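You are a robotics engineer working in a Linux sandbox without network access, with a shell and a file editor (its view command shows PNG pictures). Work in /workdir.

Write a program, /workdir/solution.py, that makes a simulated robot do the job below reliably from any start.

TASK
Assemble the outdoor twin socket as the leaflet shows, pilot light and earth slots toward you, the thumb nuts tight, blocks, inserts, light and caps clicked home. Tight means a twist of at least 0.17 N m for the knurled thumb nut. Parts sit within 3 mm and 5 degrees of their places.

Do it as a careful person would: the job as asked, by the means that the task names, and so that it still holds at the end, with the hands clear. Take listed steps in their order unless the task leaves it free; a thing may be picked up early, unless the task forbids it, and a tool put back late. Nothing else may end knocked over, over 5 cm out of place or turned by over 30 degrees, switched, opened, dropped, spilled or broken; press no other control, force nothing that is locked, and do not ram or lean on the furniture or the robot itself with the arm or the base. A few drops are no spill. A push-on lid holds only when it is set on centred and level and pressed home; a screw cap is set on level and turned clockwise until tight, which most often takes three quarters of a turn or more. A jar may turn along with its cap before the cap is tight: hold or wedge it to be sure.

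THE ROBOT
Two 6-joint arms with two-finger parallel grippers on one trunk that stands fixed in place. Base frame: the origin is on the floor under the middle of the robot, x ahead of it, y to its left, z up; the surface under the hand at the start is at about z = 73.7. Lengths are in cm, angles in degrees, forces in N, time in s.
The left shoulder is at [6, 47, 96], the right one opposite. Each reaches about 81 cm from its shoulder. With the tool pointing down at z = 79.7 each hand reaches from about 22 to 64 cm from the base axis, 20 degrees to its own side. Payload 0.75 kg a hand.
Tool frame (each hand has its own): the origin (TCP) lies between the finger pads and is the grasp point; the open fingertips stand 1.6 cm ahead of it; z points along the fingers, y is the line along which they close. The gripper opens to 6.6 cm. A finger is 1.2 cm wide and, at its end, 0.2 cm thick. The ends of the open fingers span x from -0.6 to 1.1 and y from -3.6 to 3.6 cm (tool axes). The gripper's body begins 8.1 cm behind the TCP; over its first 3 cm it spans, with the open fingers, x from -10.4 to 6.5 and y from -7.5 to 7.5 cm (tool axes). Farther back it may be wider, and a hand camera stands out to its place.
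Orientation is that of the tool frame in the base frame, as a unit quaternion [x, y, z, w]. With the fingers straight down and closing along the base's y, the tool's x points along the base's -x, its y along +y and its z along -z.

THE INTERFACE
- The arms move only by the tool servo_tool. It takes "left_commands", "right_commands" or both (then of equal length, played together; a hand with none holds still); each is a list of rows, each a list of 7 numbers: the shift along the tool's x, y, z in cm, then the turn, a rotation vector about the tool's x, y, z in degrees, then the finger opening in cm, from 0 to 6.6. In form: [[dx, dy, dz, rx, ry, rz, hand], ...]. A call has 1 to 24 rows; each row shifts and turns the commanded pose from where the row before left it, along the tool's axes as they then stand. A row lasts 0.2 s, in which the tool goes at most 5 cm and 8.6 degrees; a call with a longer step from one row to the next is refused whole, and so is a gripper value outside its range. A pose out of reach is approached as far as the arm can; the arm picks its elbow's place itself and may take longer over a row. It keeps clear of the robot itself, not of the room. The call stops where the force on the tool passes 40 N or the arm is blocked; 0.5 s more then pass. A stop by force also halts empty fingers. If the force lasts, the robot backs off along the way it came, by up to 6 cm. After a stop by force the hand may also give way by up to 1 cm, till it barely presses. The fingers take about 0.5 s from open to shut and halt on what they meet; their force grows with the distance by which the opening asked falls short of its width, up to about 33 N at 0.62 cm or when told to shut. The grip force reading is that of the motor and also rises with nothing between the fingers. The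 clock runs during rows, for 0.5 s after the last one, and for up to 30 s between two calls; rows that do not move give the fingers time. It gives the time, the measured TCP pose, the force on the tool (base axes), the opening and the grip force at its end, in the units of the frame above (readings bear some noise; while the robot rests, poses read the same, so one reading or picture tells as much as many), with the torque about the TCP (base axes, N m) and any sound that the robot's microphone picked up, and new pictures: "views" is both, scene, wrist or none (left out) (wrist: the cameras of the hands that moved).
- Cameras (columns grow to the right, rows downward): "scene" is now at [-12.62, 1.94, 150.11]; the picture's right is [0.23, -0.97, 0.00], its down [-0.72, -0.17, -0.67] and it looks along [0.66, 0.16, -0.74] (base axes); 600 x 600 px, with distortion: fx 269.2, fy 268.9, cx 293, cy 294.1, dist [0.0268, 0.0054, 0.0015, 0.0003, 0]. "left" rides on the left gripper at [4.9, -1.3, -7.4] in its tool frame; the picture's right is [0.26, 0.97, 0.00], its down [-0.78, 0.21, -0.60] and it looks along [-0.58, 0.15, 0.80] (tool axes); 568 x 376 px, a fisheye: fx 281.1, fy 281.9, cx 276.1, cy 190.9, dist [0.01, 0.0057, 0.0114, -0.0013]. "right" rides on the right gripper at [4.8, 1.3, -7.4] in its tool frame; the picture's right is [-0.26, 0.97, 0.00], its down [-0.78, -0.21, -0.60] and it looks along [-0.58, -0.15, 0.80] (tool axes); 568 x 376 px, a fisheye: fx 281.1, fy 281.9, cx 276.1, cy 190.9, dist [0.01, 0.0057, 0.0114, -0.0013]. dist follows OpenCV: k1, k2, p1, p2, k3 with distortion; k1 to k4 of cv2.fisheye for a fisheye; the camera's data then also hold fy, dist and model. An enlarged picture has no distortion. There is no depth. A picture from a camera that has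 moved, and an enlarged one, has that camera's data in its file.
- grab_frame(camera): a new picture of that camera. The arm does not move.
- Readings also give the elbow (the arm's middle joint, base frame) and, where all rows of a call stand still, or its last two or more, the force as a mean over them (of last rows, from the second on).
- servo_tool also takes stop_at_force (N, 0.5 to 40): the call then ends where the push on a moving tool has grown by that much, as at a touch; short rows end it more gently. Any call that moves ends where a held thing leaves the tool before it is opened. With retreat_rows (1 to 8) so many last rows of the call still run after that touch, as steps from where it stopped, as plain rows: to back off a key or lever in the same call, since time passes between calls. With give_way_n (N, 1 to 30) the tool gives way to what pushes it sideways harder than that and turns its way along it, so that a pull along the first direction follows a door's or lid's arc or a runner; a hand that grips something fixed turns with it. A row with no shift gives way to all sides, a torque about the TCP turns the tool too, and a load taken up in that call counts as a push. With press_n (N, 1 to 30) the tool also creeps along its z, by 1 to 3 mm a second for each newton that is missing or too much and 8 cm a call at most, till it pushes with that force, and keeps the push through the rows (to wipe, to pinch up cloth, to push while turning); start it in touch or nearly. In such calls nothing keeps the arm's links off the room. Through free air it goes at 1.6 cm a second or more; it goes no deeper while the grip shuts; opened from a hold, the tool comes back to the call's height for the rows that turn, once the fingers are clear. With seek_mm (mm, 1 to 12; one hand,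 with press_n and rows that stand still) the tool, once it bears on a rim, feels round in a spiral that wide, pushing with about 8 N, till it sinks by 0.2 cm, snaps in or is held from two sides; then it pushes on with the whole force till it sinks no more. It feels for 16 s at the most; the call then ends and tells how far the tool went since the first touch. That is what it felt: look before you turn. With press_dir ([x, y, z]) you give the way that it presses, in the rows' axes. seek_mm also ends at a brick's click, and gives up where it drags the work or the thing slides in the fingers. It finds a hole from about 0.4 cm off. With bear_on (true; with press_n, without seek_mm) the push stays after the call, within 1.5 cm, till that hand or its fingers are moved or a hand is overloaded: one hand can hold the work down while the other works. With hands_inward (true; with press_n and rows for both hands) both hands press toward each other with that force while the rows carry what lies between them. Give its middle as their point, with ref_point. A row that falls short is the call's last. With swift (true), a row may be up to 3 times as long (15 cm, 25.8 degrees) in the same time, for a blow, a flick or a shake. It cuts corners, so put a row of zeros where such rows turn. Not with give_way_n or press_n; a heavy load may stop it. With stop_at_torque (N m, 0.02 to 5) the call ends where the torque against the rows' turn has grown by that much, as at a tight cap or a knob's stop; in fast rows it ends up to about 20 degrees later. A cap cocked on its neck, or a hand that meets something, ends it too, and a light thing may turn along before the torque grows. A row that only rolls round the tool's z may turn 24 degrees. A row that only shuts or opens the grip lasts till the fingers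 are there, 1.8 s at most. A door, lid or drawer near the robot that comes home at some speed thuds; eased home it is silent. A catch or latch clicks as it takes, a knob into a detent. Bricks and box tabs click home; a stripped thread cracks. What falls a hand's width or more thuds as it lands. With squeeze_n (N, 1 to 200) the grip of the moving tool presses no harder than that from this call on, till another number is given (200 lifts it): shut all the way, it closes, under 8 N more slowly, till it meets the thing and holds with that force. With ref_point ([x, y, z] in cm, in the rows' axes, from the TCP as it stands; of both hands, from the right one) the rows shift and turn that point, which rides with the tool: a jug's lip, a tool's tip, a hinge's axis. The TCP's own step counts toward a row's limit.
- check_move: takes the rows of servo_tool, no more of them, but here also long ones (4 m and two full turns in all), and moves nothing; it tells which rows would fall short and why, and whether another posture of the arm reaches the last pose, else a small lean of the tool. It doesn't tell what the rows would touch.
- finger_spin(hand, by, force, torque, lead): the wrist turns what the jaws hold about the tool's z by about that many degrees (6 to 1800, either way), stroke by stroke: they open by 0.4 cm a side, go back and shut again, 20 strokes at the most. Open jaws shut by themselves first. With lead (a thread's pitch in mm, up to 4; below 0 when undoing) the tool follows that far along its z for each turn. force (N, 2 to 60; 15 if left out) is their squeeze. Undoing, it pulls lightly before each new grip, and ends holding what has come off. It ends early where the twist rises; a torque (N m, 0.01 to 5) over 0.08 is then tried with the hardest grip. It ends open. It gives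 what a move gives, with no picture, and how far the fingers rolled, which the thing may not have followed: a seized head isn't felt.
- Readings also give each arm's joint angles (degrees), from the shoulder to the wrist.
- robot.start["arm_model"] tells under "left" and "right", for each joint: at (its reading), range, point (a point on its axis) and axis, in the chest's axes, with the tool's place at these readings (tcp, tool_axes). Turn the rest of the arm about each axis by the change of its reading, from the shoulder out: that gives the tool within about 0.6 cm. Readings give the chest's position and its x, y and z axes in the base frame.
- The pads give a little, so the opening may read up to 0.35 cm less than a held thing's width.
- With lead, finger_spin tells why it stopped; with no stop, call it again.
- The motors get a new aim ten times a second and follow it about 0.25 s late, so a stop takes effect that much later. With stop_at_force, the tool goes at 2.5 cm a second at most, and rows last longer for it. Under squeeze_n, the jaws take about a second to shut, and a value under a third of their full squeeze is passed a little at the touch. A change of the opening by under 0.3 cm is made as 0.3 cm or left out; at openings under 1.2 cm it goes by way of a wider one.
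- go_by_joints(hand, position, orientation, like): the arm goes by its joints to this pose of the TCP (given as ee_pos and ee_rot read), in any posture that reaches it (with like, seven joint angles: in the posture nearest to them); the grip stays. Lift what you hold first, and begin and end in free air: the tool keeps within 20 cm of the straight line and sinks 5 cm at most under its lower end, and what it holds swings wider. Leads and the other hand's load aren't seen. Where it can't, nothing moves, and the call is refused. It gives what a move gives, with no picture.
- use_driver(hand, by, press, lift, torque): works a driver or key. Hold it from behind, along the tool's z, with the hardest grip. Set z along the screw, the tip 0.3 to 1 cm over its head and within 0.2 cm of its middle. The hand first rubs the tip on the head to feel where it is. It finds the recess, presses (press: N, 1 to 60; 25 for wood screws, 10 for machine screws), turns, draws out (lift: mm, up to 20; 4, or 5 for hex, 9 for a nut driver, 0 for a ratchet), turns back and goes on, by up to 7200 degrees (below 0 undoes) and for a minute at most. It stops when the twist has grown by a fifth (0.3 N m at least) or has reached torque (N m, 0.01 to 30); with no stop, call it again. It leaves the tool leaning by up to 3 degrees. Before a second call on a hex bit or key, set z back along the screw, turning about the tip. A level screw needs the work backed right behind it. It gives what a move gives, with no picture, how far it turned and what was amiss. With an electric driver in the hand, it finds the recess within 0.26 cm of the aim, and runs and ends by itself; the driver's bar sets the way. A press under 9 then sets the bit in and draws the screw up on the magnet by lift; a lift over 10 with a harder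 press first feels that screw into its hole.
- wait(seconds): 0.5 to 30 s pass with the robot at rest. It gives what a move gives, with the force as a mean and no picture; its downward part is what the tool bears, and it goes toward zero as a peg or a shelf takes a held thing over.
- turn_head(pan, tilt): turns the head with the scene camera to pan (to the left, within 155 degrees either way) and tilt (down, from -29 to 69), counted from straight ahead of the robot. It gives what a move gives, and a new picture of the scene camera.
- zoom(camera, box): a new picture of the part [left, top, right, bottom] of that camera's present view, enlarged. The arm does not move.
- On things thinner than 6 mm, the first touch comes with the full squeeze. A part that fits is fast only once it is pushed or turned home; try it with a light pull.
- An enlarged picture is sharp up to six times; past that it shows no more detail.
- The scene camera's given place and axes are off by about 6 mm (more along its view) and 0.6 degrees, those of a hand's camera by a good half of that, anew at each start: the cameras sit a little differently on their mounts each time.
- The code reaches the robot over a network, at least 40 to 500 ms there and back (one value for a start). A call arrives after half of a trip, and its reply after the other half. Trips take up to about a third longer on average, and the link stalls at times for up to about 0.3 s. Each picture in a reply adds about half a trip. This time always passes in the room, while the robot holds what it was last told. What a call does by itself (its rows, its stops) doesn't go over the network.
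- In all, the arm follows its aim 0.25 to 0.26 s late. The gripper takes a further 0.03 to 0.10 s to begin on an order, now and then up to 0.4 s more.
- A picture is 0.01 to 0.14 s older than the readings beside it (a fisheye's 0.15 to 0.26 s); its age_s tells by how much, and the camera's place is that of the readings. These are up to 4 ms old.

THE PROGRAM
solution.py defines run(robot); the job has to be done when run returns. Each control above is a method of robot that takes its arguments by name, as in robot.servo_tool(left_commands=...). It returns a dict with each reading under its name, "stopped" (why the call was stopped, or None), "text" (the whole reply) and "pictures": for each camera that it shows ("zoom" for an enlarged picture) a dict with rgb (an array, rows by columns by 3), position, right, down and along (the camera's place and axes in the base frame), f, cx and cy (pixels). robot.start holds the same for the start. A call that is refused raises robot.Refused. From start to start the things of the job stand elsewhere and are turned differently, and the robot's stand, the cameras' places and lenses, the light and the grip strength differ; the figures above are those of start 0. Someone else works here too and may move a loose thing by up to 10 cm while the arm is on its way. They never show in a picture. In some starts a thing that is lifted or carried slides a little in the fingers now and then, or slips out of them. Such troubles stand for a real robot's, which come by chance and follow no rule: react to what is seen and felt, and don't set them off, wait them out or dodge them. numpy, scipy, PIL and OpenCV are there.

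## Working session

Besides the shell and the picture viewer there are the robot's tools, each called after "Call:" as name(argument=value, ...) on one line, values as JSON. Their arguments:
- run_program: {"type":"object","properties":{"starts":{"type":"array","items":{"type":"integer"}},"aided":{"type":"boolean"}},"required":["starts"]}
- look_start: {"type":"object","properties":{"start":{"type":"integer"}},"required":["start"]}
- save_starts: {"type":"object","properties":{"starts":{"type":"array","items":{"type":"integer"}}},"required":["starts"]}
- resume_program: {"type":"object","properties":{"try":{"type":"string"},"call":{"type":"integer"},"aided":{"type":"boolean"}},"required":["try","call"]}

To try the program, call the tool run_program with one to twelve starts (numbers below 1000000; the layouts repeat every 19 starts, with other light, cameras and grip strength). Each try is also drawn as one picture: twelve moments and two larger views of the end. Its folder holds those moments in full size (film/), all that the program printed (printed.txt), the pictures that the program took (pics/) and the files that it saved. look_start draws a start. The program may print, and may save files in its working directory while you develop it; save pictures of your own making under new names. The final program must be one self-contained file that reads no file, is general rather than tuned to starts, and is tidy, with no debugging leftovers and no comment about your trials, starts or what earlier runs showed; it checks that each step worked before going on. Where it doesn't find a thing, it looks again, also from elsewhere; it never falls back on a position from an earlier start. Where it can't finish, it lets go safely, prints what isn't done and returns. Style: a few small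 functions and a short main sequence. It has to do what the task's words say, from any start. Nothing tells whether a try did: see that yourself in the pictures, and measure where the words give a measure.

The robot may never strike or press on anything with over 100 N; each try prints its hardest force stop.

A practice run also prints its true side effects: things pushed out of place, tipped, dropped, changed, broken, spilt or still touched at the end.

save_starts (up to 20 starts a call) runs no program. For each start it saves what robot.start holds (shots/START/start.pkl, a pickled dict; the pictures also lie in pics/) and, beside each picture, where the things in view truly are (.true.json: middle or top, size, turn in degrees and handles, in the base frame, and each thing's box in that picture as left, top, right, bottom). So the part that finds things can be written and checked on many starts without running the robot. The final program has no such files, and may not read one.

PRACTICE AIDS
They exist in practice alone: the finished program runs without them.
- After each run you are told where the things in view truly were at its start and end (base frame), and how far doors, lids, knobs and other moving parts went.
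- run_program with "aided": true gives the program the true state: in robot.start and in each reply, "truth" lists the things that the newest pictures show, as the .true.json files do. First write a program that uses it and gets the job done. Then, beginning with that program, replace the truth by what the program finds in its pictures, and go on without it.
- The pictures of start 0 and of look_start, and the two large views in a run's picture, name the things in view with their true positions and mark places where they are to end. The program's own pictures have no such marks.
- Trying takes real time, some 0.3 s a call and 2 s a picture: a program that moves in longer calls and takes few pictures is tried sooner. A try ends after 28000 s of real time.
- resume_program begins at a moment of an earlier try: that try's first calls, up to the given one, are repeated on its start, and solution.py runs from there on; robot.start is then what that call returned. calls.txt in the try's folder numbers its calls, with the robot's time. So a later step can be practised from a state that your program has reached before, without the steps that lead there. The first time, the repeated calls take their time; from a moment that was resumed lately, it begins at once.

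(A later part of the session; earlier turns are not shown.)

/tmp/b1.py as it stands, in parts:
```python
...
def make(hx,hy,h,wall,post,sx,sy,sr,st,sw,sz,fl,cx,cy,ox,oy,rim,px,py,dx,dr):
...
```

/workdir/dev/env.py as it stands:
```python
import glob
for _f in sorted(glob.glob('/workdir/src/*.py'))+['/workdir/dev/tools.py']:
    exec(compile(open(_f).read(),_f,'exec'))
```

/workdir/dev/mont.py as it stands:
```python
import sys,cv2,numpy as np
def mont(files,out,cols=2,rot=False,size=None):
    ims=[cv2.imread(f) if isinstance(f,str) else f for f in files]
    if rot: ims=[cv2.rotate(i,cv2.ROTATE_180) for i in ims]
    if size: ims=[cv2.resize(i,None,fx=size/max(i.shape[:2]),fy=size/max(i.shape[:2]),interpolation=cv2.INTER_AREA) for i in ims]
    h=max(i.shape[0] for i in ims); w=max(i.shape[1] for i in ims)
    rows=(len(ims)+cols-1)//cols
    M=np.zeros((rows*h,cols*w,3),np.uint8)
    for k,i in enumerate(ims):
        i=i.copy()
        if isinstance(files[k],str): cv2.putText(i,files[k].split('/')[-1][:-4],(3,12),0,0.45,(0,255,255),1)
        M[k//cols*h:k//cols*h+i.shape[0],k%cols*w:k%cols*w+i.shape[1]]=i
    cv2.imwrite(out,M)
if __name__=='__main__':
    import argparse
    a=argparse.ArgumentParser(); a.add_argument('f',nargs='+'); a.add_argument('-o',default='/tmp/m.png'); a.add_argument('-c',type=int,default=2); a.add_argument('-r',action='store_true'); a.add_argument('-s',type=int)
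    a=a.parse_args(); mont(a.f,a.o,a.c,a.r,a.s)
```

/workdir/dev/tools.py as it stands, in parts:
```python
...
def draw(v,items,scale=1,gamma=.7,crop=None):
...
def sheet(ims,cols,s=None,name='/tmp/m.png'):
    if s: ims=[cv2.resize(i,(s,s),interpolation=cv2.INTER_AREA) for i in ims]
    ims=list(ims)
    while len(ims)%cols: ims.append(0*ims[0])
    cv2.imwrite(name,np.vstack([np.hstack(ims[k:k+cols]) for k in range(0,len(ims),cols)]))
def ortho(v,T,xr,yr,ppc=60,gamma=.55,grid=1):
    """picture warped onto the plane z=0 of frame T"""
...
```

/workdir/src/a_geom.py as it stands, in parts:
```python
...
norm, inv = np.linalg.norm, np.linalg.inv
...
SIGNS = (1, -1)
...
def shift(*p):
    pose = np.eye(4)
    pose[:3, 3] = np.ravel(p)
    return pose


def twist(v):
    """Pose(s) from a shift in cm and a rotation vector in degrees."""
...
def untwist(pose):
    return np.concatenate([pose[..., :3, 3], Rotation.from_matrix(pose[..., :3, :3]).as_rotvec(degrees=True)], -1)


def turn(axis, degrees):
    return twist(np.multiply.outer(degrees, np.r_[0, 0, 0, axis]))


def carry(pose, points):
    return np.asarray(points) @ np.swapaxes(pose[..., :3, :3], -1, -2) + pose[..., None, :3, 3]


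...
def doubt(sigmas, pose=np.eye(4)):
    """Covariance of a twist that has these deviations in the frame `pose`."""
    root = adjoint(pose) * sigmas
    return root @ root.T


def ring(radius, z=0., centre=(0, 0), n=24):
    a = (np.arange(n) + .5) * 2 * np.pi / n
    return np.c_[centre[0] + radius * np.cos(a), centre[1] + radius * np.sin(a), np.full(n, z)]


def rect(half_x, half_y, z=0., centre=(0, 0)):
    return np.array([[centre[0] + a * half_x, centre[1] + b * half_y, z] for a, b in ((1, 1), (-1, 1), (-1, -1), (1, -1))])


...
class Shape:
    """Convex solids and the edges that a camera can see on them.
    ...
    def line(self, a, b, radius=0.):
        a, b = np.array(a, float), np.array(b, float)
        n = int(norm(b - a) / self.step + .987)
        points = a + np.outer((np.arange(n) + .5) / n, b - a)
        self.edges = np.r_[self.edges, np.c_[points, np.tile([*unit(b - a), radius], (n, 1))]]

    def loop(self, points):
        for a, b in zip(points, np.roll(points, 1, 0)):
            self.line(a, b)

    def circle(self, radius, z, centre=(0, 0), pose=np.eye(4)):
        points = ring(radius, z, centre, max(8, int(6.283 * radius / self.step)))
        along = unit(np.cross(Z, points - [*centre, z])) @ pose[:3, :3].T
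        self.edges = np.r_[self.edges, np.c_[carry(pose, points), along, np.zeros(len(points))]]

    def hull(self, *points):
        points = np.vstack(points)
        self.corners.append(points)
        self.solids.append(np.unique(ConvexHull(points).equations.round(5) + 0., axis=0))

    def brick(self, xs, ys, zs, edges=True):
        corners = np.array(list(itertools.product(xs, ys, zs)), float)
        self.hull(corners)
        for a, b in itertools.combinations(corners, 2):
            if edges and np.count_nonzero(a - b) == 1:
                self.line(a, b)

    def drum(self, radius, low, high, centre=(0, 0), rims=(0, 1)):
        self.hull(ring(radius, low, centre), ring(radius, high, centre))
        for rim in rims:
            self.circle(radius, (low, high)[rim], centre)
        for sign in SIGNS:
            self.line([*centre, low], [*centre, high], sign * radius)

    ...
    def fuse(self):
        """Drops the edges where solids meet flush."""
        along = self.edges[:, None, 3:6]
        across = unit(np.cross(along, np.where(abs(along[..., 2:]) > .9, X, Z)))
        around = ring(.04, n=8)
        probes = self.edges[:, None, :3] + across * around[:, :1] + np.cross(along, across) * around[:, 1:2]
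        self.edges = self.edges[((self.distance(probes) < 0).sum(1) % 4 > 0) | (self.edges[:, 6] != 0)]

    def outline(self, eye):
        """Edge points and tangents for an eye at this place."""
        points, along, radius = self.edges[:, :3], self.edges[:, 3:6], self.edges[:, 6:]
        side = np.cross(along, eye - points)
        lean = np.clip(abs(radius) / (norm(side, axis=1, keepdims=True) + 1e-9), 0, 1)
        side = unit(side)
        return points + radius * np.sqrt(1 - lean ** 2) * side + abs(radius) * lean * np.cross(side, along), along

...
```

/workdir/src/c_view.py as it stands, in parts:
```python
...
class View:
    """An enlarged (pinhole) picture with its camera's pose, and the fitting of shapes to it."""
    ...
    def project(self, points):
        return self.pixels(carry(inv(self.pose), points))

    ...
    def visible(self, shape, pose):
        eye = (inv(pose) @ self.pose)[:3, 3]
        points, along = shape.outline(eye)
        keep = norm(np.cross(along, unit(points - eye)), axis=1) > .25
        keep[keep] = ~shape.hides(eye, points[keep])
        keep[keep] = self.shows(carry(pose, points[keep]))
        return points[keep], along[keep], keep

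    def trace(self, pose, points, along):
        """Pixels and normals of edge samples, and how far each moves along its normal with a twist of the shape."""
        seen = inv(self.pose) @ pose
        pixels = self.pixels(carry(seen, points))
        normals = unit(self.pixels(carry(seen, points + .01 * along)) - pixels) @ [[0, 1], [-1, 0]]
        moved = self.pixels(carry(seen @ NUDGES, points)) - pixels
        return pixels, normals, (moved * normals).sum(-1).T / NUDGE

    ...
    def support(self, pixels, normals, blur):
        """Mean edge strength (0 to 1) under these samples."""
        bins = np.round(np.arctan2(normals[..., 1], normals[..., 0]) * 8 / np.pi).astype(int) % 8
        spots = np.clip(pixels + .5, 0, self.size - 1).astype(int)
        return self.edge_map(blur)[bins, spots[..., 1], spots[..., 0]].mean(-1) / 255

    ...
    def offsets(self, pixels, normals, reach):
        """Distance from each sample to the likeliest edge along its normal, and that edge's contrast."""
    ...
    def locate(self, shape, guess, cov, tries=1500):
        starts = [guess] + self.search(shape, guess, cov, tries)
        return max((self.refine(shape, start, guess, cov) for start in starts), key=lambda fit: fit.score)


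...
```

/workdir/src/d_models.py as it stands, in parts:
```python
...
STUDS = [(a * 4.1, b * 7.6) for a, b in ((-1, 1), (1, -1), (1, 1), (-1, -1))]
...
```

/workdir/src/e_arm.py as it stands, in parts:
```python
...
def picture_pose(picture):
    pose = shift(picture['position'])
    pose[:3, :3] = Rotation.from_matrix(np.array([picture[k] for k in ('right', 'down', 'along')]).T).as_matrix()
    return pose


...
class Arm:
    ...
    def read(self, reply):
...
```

View /tmp/m.png

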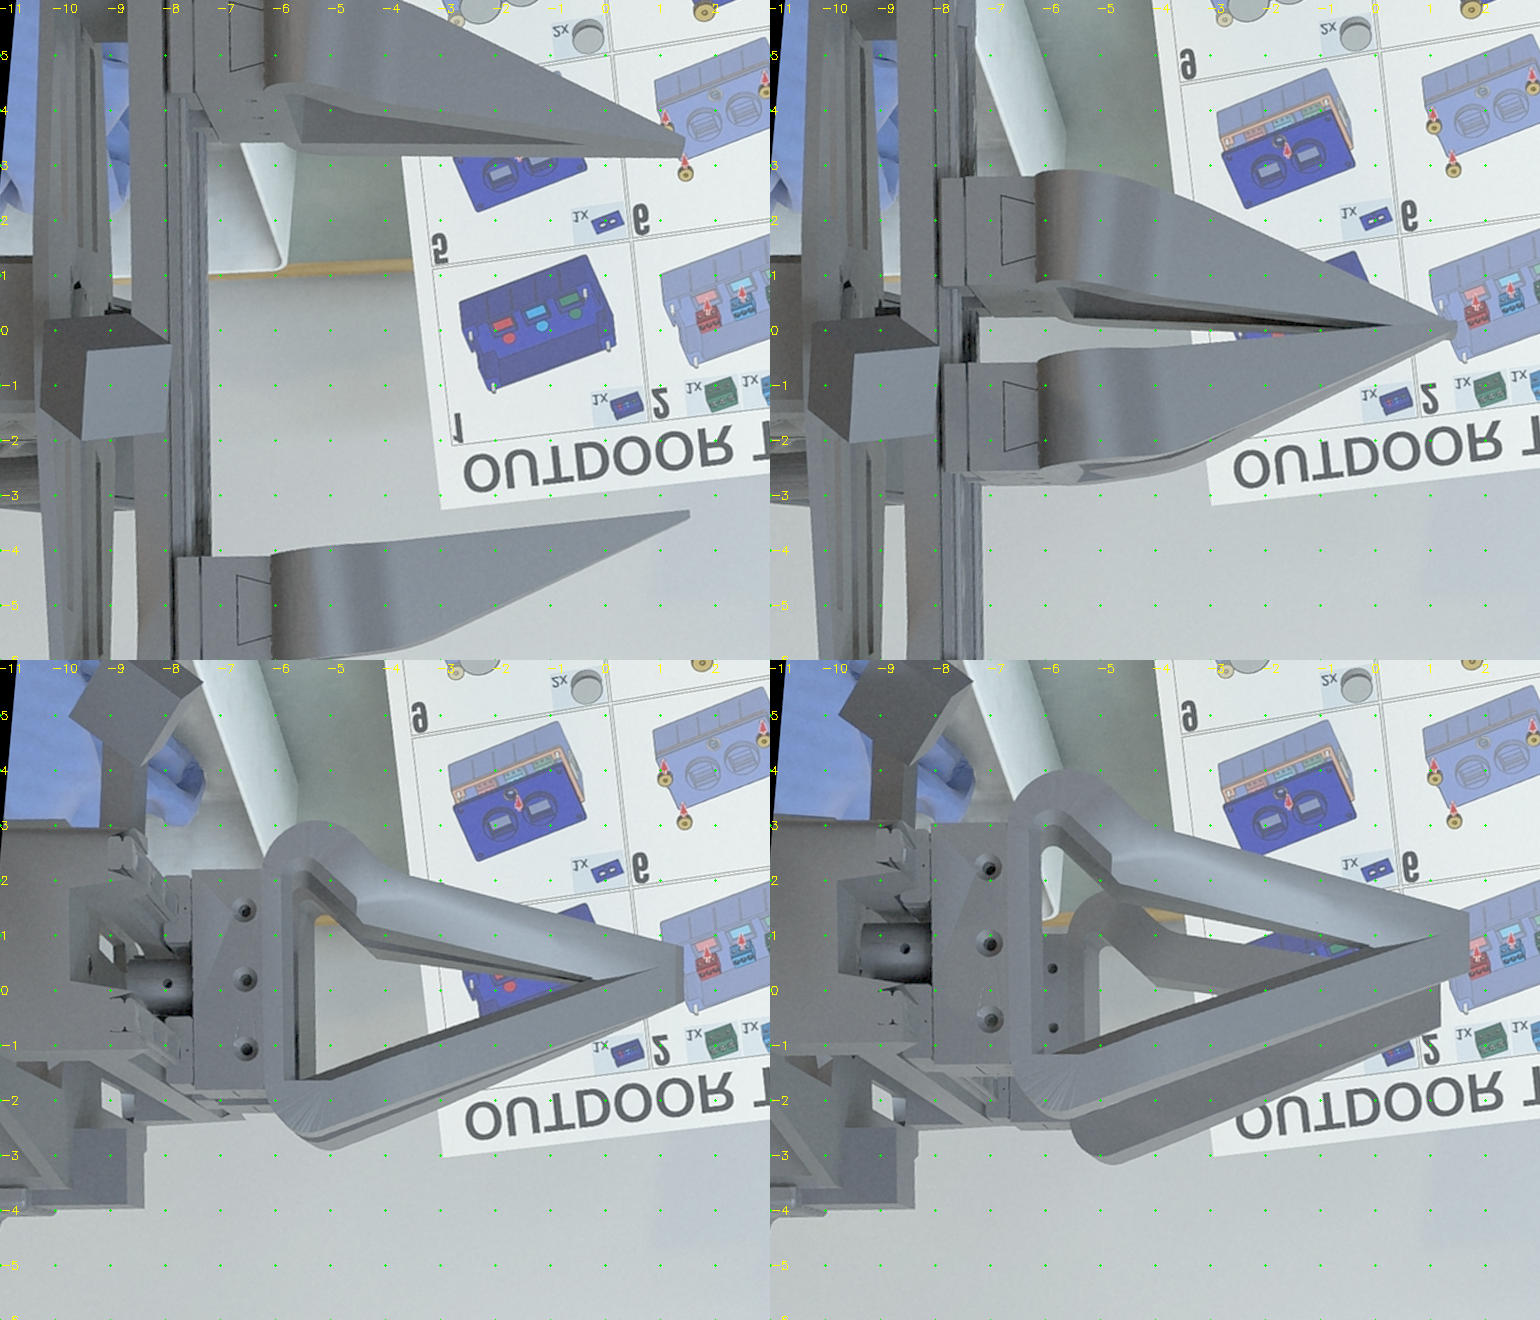

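```bash
cd /workdir && cat >> dev/tools.py <<'E'
def fit_all(make,par,views,sig,iters=8,reach0=8,quiet=False):
    """make(par,i)->(shape,pose) ; par dict of floats; sig dict (missing: fixed)"""
    par=dict(par); p0=dict(par); names=list(sig)
    for it in range(iters):
        reach=max(2,reach0-it); H=np.diag([1/sig[k]**2 for k in names]); g=H@np.array([p0[k]-par[k] for k in names]); res=[]
        for i,v in enumerate(views):
            S,T=make(par,i); P,A,m=v.visible(S,T); px,n,J=v.trace(T,P,A); D=[]
            for k in names:
                s,t=make({**par,k:par[k]+1e-4},i)
                D.append(((v.project(carry(t,s.outline((inv(t)@v.pose)[:3,3])[0][m]))-px)*n).sum(1)/1e-4 if len(s.edges)==len(S.edges) else 0*px[:,0])
            D=np.array(D).T; e,c=v.offsets(px,n,reach); w=(c**2/(c**2+2))**3/(1+(e/(reach/2))**2)**2
            H=H+D.T@(D*w[:,None]); g=g+D.T@(w*e); res.append(np.sqrt((w*e*e).sum()/w.sum()))
        d=np.linalg.solve(H,g)
        for k,x in zip(names,d): par[k]+=x
    sd=np.sqrt(np.diag(inv(H)))
    if not quiet: print('rms',np.mean(res).round(3),', '.join('%s=%.3f%s'%(k,par[k],'?' if s>.02 else '') for k,s in zip(names,sd)))
    return par
E
cat > /tmp/a.py <<'E'
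exec(open('/workdir/dev/env.py').read())
import functools
D=pickle.load(open('runs/008_start3/data.pkl','rb'))
@functools.lru_cache(2000)
def fing(w,xa,xb,sa,sb,g0,si,t0,so):
    s=Shape(.173); L=4.9
    for a in SIGNS:
        def sec(d): return np.array([[x,a*(w/2+y),1.6-d] for x,y in ((xa+sa*d,g0+si*d),(xb-sb*d,g0+si*d),(xb-sb*d,t0+so*d),(xa+sa*d,t0+so*d))])
        s.hull(sec(0),sec(L)); s.loop(sec(0))
        for p,q in zip(sec(0),sec(L)): s.line(p,q)
        s.brick((-2.5,3.),(a*(w/2+.5),a*(w/2+2.7)),(-5.8,-4.4),False)
    return s
views=[];grp=[];ws=[]
for o in D['own']:
    views.append(View(o,o['mount'])); grp.append(o['side'][0]); ws.append(o['width'])
for i,(p,T,w) in enumerate(D['finger']):
    views.append(View(p,inv(T)@picture_pose(p))); grp.append('h%d'%i); ws.append(w)
dims=dict(xa=.82,xb=-.2,sa=.25,sb=.36,g0=-.03,si=.087,t0=.12,so=.44)
par=dict(dims); sig={k:.1 for k in dims}
for g in set(grp):
    i=len(grp)-1-grp[::-1].index(g)
    f=views[i].locate(fing(ws[i],**dims),np.eye(4),doubt([.2]*3+([2]*3 if g[0]=='h' else [.3]*3))); print(g,f.match,untwist(f.pose))
    for k in range(6): par[g+str(k)]=untwist(f.pose)[k]; sig[g+str(k)]=(.3 if k<3 else 2 if g[0]=='h' else .3)
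mk=lambda p,i:(fing(ws[i],**{k:p[k] for k in dims}),twist([p[grp[i]+str(k)] for k in range(6)]))
par=fit_all(mk,par,views,sig,reach0=6)
sheet([draw(v,[mk(par,i)],crop=400,gamma=.45) for i,v in enumerate(views) if i not in (0,5,11)],4)
E
python /tmp/a.py
```

```text
h0 0.8457822724616327 [-0.079 -0.076 -0.232 -1.612 -2.188 -1.368]
r 0.4623815295239759 [ 0.04   0.065 -0.366  0.381 -0.134 -0.327]
h1 0.7643378946371154 [-0.034 -0.059 -0.342 -1.197 -0.51  -0.732]
l 0.4651347463025734 [ 0.076 -0.013 -0.393 -0.396  0.031  0.154]
h4 0.6671255050965983 [-0.062  0.024 -0.247  1.162  1.768 -0.872]
h2 0.6818633997919895 [-0.084 -0.034 -0.333  0.314  3.965 -1.452]
h3 0.9723820832391984 [-0.103  0.032 -0.162 -5.136  3.907 -3.711]
rms 0.431 xa=0.794?, xb=-0.199?, sa=0.198, sb=0.356, g0=-0.008, si=0.098, t0=0.173, so=0.443, h00=-0.443?, h01=-0.019, h02=-0.249?, h03=-1.492?, h04=-4.208?, h05=-0.351?, r0=0.011?, r1=0.058, r2=0.015, r3=0.127?, r4=-0.138?, r5=0.064?, h10=-0.017?, h11=-0.078?, h12=-0.505?, h13=-1.264?, h14=-2.877?, h15=1.133?, l0=0.042?, l1=0.007, l2=-0.013, l3=-0.134?, l4=-0.191?, l5=-0.026?, h40=-0.039?, h41=0.019?, h42=-0.168?, h43=-0.343?, h44=1.042?, h45=-0.256?, h20=0.083?, h21=-0.163?, h22=-0.295?, h23=-0.403?, h24=2.046?, h25=1.701?, h30=-0.096?, h31=-0.036?, h32=-0.118?, h33=-12.477?, h34=4.518?, h35=-0.862?
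```

View /tmp/m.png

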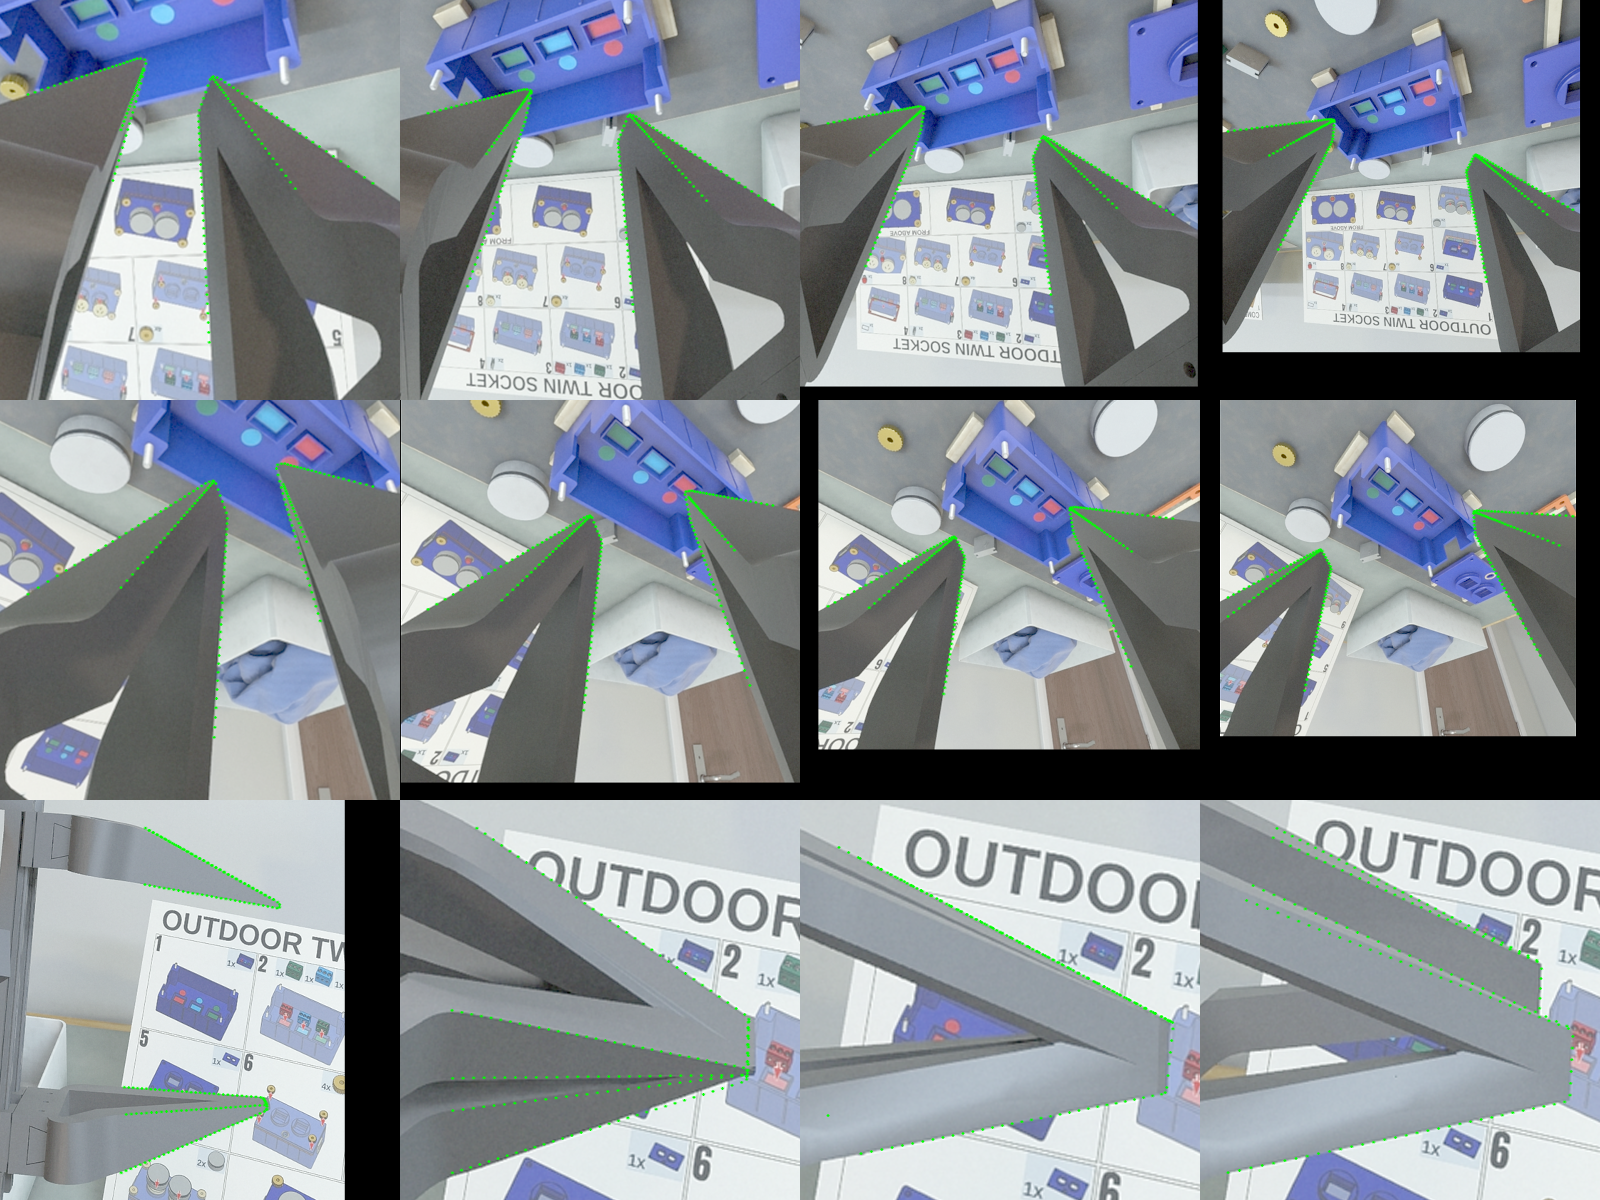

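```bash
cd /workdir
cat > /tmp/a.py <<'E'
exec(open('/workdir/dev/env.py').read())
D=pickle.load(open('runs/008_start3/data.pkl','rb'))
V=[View(p,p['pose']) for p in D['parts']]
ims=[ortho(V[1],shift(-10,24,1.7),(-7,7),(-10,10),40),ortho(V[3],shift(-10,24,1.2),(-7,7),(-10,10),40),ortho(V[7],shift(5,24,1.7),(-7,7),(-10,10),40),
 ortho(V[5],shift(5,24,1.7),(-7,7),(-10,10),40),ortho(V[7],shift(5,24,3.2),(-7,7),(-10,10),40),ortho(V[4],shift(5,24,3.2),(-7,7),(-10,10),40)]
sheet(ims,3)
E
python /tmp/a.py
```

```text
(no output)
```

View /tmp/m.png

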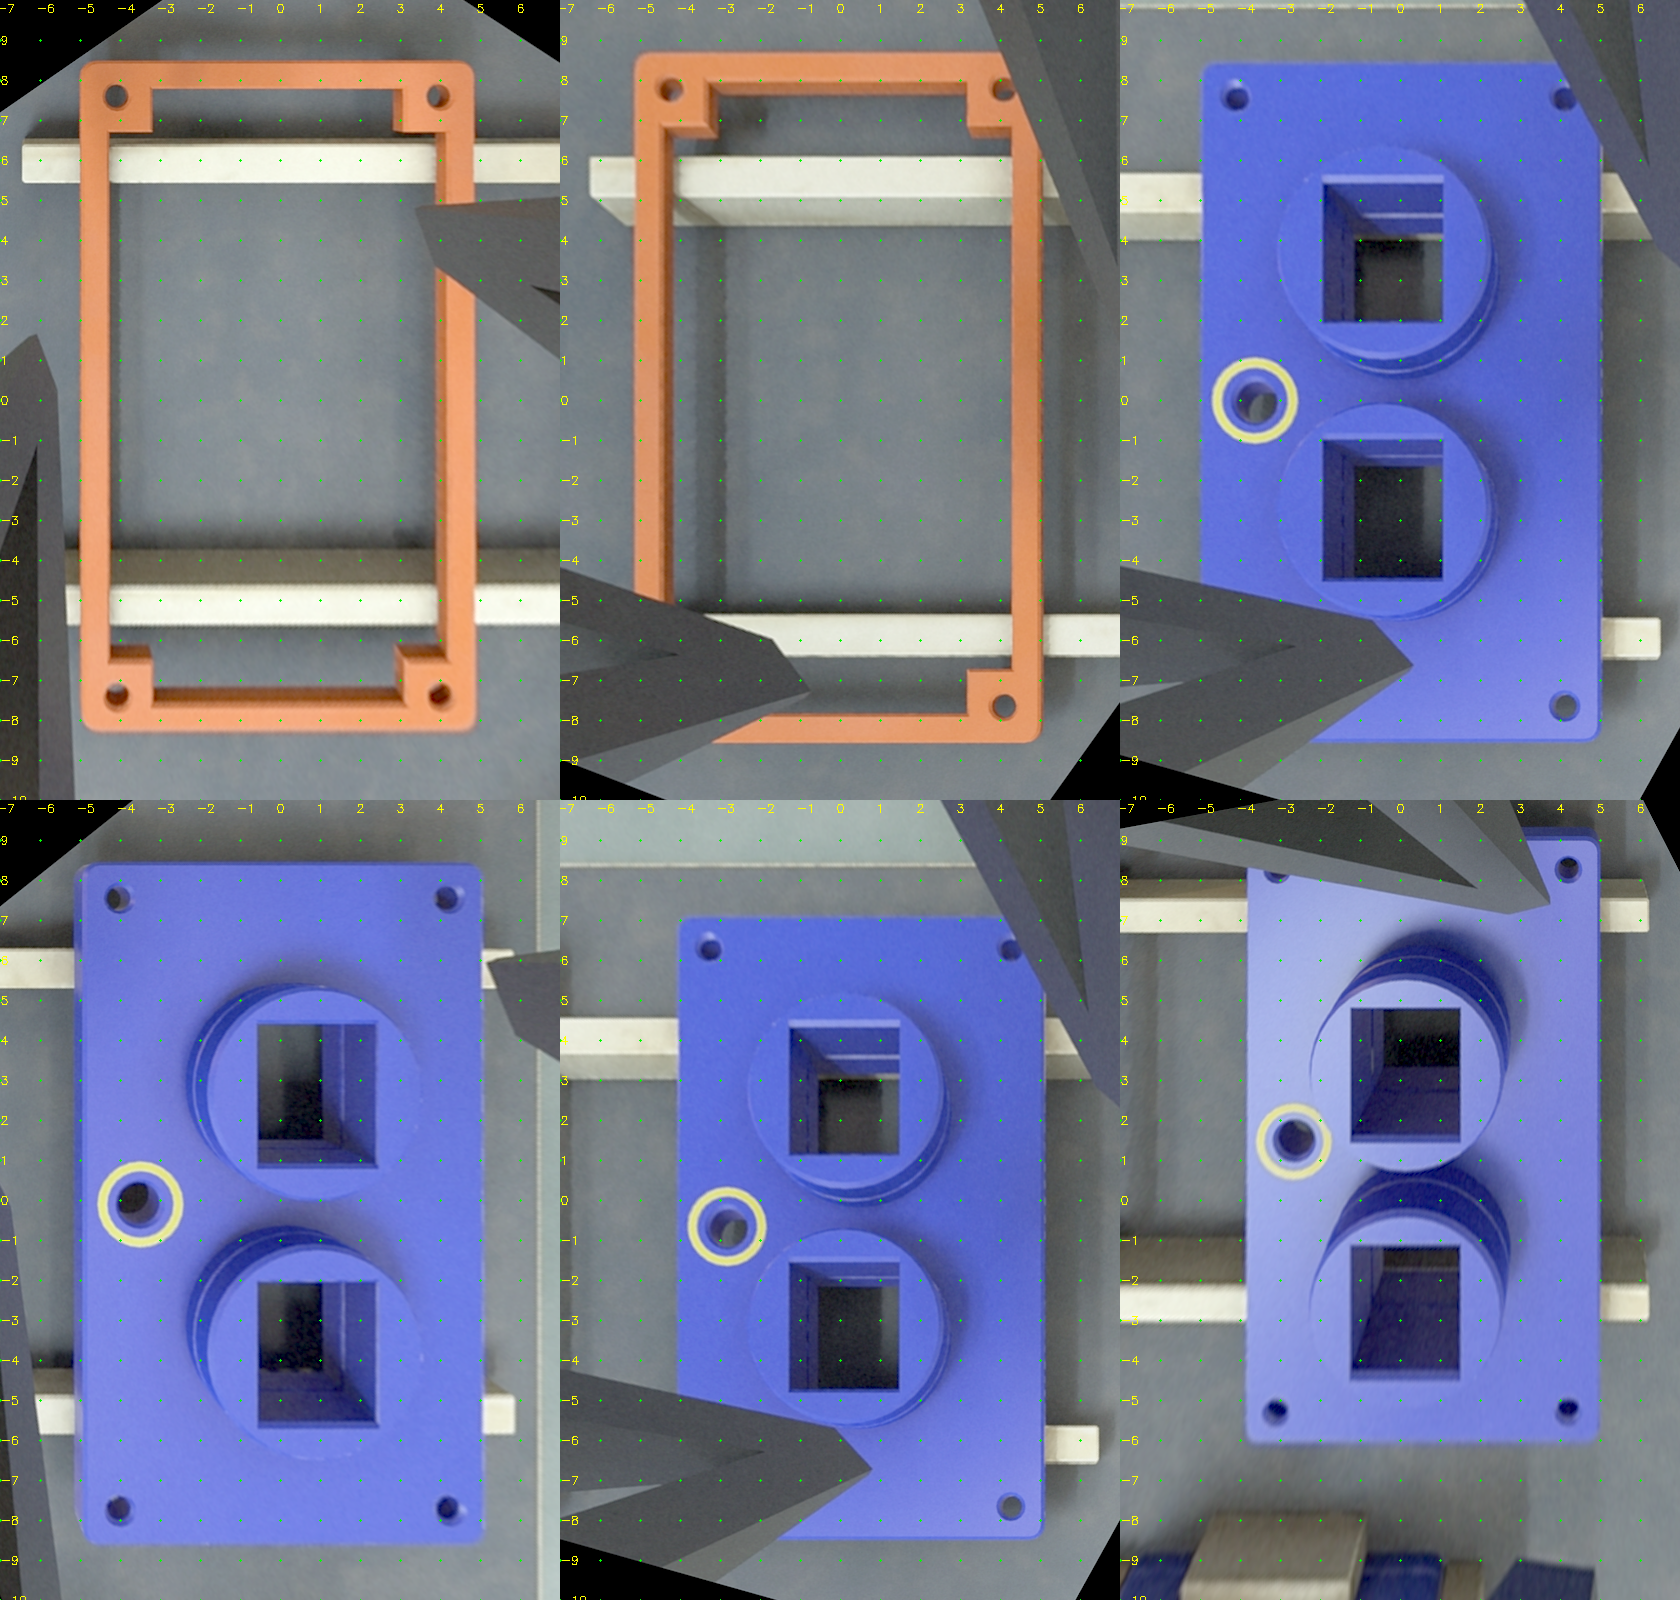

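```bash
cd /workdir && cat > dev/fitparts.py <<'E'
exec(open('/workdir/dev/env.py').read())
D=pickle.load(open('runs/008_start3/data.pkl','rb')); B=inv(D['J'])
def fing(w):
    s=Shape(.173)
    for a in SIGNS:
        sec=lambda d:np.array([[x,a*(w/2+y),1.6-d] for x in (.82+.198*d,-.175-.356*d) for y in (.098*d,.17+.443*d)])
        s.hull(sec(0),sec(7))
    return s
M={o['side']:o['mount'] for o in D['own']}
V=[View(p,p['pose'],[(fing(6.6),p['pose']@inv(M[p['side']]),.1)]) for p in D['parts']]
def gasket(w=.7,pad=1.8,r=.3,h=.5):
    s=Shape(.33)
    for a in SIGNS:
        s.brick((a*5,a*(5-w)),(pad-8.5,8.5-pad),(0,h)); s.brick((pad-5,5-pad),(a*8.5,a*(8.5-w)),(0,h))
        for b in SIGNS: s.brick((a*5,a*(5-pad)),(b*8.5,b*(8.5-pad)),(0,h))
    s.fuse()
    for c in STUDS: s.circle(r,h,c)
    return s
def panel(h=.6,top=2.,bx=.2,by=3.,br=2.45,hx=1.38,hy=1.68,r=.37,lx=-3.5,r1=1.05,r2=.8,r3=.6):
    s=Shape(.33); s.brick((-5,5),(-8.5,8.5),(0,h))
    for c in STUDS: s.circle(r,h,c)
    for a in SIGNS: s.drum(br,h,top,(bx,a*by)); s.loop(rect(hx,hy,top,(bx,a*by)))
    for q in (r1,r2,r3): s.circle(q,h,(lx,0))
    return s
def cap(r=2.9,h=2.6,r1=2.82,h1=2.52,b0=1.4,b1=2.2):
    s=Shape(.23); s.drum(r,0,h1); s.circle(r1,h); s.hull(ring(r,h1),ring(r1,h)); s.circle(r,b0); s.circle(r,b1); return s
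def grommet(t=.5,w=1.6,h=3.1,g=.2,d=1.2,b=.3):
    s=Shape(.13)
    for a in SIGNS: s.brick((a*g,a*t),(-w,w),(0,h))
    s.brick((-g,g),(-d,d),(b,h)); s.fuse(); return s
def block(t=.8,w=1.3,h=2.4,p=.8,zh=1.2,r0=.17,r1=.25,rs=.3,seam=2.05):
    s=Shape(.13); s.brick((-t,t),(-w,w),(0,h)); s.loop(rect(t,w,seam))
    for k in (-1,0,1):
        s.circle(rs,h,(0,k*p))
        for a in SIGNS:
            for q in (r0,r1): s.circle(q,0,pose=shift(a*t,k*p,zh)@turn(Y,90))
    return s
def nut(r=1.07,h=1.3,lo=.4,r0=.26):
    s=Shape(.13); s.drum(r,lo,h); s.circle(r0,h); return s
def insert(r=2.3,h=3.4,lo=2.5,hx=1.2,hy=1.5,ex=-1.,el=.33,sx=.4,sy=.68,sl=.35,sw=.09,sa=30.,p=.85,zh=.8,r1=.24,ch=.1):
    s=Shape(.13); s.drum(r,lo,h); s.brick((-hx,hx),(-hy,hy),(ch,lo)); s.loop(rect(el,sw,h,(ex,0)))
    for a in SIGNS: s.loop(carry(shift(sx,a*sy,h)@turn(Z,-a*sa),rect(sl,sw)))
    for k in (-1,0,1): s.circle(r1,0,pose=shift(hx,k*p,zh)@turn(Y,90))
    return s
def light(rs=.48,z1=1.2,z2=1.6,rc=.8,rd=.7,z3=2.3,h=2.6,rt=.4,ch=.12):
    s=Shape(.093); s.drum(rs,ch,z1); s.drum(rc,z1,z2); s.drum(rd,z2,z3,rims=(0,)); return s
def init(idx,S,cands):
    best=None
    for T in cands:
        fs=[V[i].locate(S,T,doubt([.15]*3+[2]*3),400) for i in idx]; sc=sum(f.score for f in fs)
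        if best is None or sc>best[0]: best=sc,fs
    print([round(f.match,2) for f in best[1]]); return [[V[i],f.pose] for i,f in zip(idx,best[1])]
def cand(i,h,spins=(0,)):
    t=D['parts'][i]['t']; c=carry(B,[t['centre']])[0]; y=t['yaw']+90+6.9
    if t['tilt']==0: return [shift(c)@turn(Z,y+s)@shift(0,0,-h/2) for s in spins]
    return [shift(c)@turn(Z,a)@turn(Y,t['tilt'])@turn(Z,s)@shift(0,0,-h/2) for a in range(0,360,10) for s in spins]
def pre(S,idx,cs,n=4):
    def sc(T):
        return sum(V[i].support(*V[i].trace(T,*V[i].visible(S,T)[:2])[:2],24) for i in idx)
    return sorted(cs,key=lambda T:-sc(T))[:n]
jobs=dict(gasket=(gasket,[0,1,2,3],.5,(0,)),panel=(panel,[4,5,6,7],2,(0,)),cap=(cap,[8,9,10,11],2.6,(0,)),grommet=(grommet,[12,13,14,15],3.1,(0,90)),
 block=(block,[16,17,18,19],2.4,(0,)),block2=(block,[20,21,22,23],2.4,(0,90)),nut=(nut,[24,25],1.3,(0,)),insert=(insert,[26,27,28,29],3.4,(0,180)),insert2=(insert,[30,31,32,33],3.4,(0,90,180,270)),light=(light,[34,35,36,37],2.6,(0,)))
if __name__=='__main__':
  import inspect; ims=[]
  for name in sys.argv[1:]:
    mk,idx,h,sp=jobs[name]; par={k:p.default for k,p in inspect.signature(mk).parameters.items()}
    obs=init(idx,mk(),pre(mk(),idx,cand(idx[0],h,sp))); print(name,D['parts'][idx[0]]['t'])
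    T0=obs[0][1]; big=name in ('gasket','panel')
    P=dict(par); sig={k:(3 if k=='sa' else .15) for k in par}
    for k in range(6): P['T%d'%k]=0.; sig['T%d'%k]=.3 if k<3 else 5
    for i,o in enumerate(obs):
        for k in range(3): P['v%d%d'%(i,k)]=(carry(o[1],[[0,0,h*.7]])-carry(T0,[[0,0,h*.7]]))[0,k]; sig['v%d%d'%(i,k)]=.03
    import functools; mc=functools.lru_cache(200)(mk)
    f=lambda p,i:(mc(**{k:p[k] for k in par}),shift([p['v%d%d'%(i,k)] for k in range(3)])@T0@twist([p['T%d'%k] for k in range(6)]))
    P=fit_all(f,P,[o[0] for o in obs],sig,iters=12,reach0=4 if big else 12,quiet=True)
    print({k:round(float(P[k]),3) for k in par}); print(np.array([untwist(f(P,i)[1]) for i in range(len(obs))]))
    ims+=[draw(o[0],[f(P,i)],crop=400,gamma=.6) for i,o in enumerate(obs)]
  sheet(ims,4)
E
python dev/fitparts.py gasket panel cap grommet
```

```text
[np.float64(0.72), np.float64(0.8), np.float64(0.77), np.float64(0.72)]
gasket {'name': 'orange gasket', 'centre': [41.8, 28.9, 77.3], 'size': [17.0, 10.0, 0.5], 'yaw': -97.0, 'tilt': 0, 'foot_top_z': [77.0, 77.5]}
{'w': 0.706, 'pad': 1.805, 'r': 0.293, 'h': 0.365}
[[-9.942 23.975  1.101 -0.108  0.042  0.026]
 [-9.961 23.989  1.112 -0.108  0.042  0.026]
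 [-9.98  23.989  1.105 -0.108  0.042  0.026]
 [-9.951 23.955  1.099 -0.108  0.042  0.026]]
[np.float64(0.58), np.float64(0.59), np.float64(0.58), np.float64(0.56)]
panel {'name': 'blue socket panel', 'centre': [56.7, 27.1, 78.0], 'size': [17.0, 10.0, 2.0], 'yaw': -97.0, 'tilt': 0, 'foot_top_z': [77.0, 79.0]}
{'h': 0.666, 'top': 1.923, 'bx': 0.051, 'by': 3.002, 'br': 2.461, 'hx': 1.404, 'hy': 1.691, 'r': 0.318, 'lx': -3.572, 'r1': 1.045, 'r2': 0.825, 'r3': 0.617}
[[ 5.055 24.028  1.166 -0.06  -1.043  0.011]
 [ 5.086 23.894  1.038 -0.06  -1.043  0.011]
 [ 5.018 23.938  0.977 -0.06  -1.043  0.011]
 [ 5.004 23.948  1.094 -0.06  -1.043  0.011]]
[np.float64(0.83), np.float64(0.77), np.float64(0.75), np.float64(0.76)]
cap {'name': 'grey weather cap', 'centre': [37.5, 6.6, 77.1], 'size': [5.8, 5.8, 2.6], 'yaw': 22.0, 'tilt': 0, 'foot_top_z': [75.8, 78.4]}
{'r': 2.906, 'h': 2.451, 'r1': 2.904, 'h1': 2.447, 'b0': 1.522, 'b1': 2.2}
[[-11.582   1.282  -0.674   0.255  -0.013 118.901]
 [-11.575   1.087  -0.617   0.255  -0.013 118.901]
 [-11.404   1.417  -0.608   0.255  -0.013 118.901]
 [-11.673   1.42   -0.661   0.255  -0.013 118.901]]
[np.float64(0.57), np.float64(0.46), np.float64(0.7), np.float64(0.52)]
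grommet {'name': 'grey cable grommet', 'centre': [36.3, -7.8, 77.4], 'size': [1.1, 3.2, 3.1], 'yaw': 116.0, 'tilt': 0, 'foot_top_z': [75.8, 78.9]}
{'t': 0.546, 'w': 1.582, 'h': 3.034, 'g': 0.183, 'd': 1.189, 'b': 0.45}
[[-10.96  -13.138  -0.007  -0.014  -0.158 -57.106]
 [-11.128 -13.194   0.058  -0.014  -0.158 -57.106]
 [-11.029 -13.281   0.014  -0.014  -0.158 -57.106]
 [-10.926 -13.198   0.025  -0.014  -0.158 -57.106]]
```

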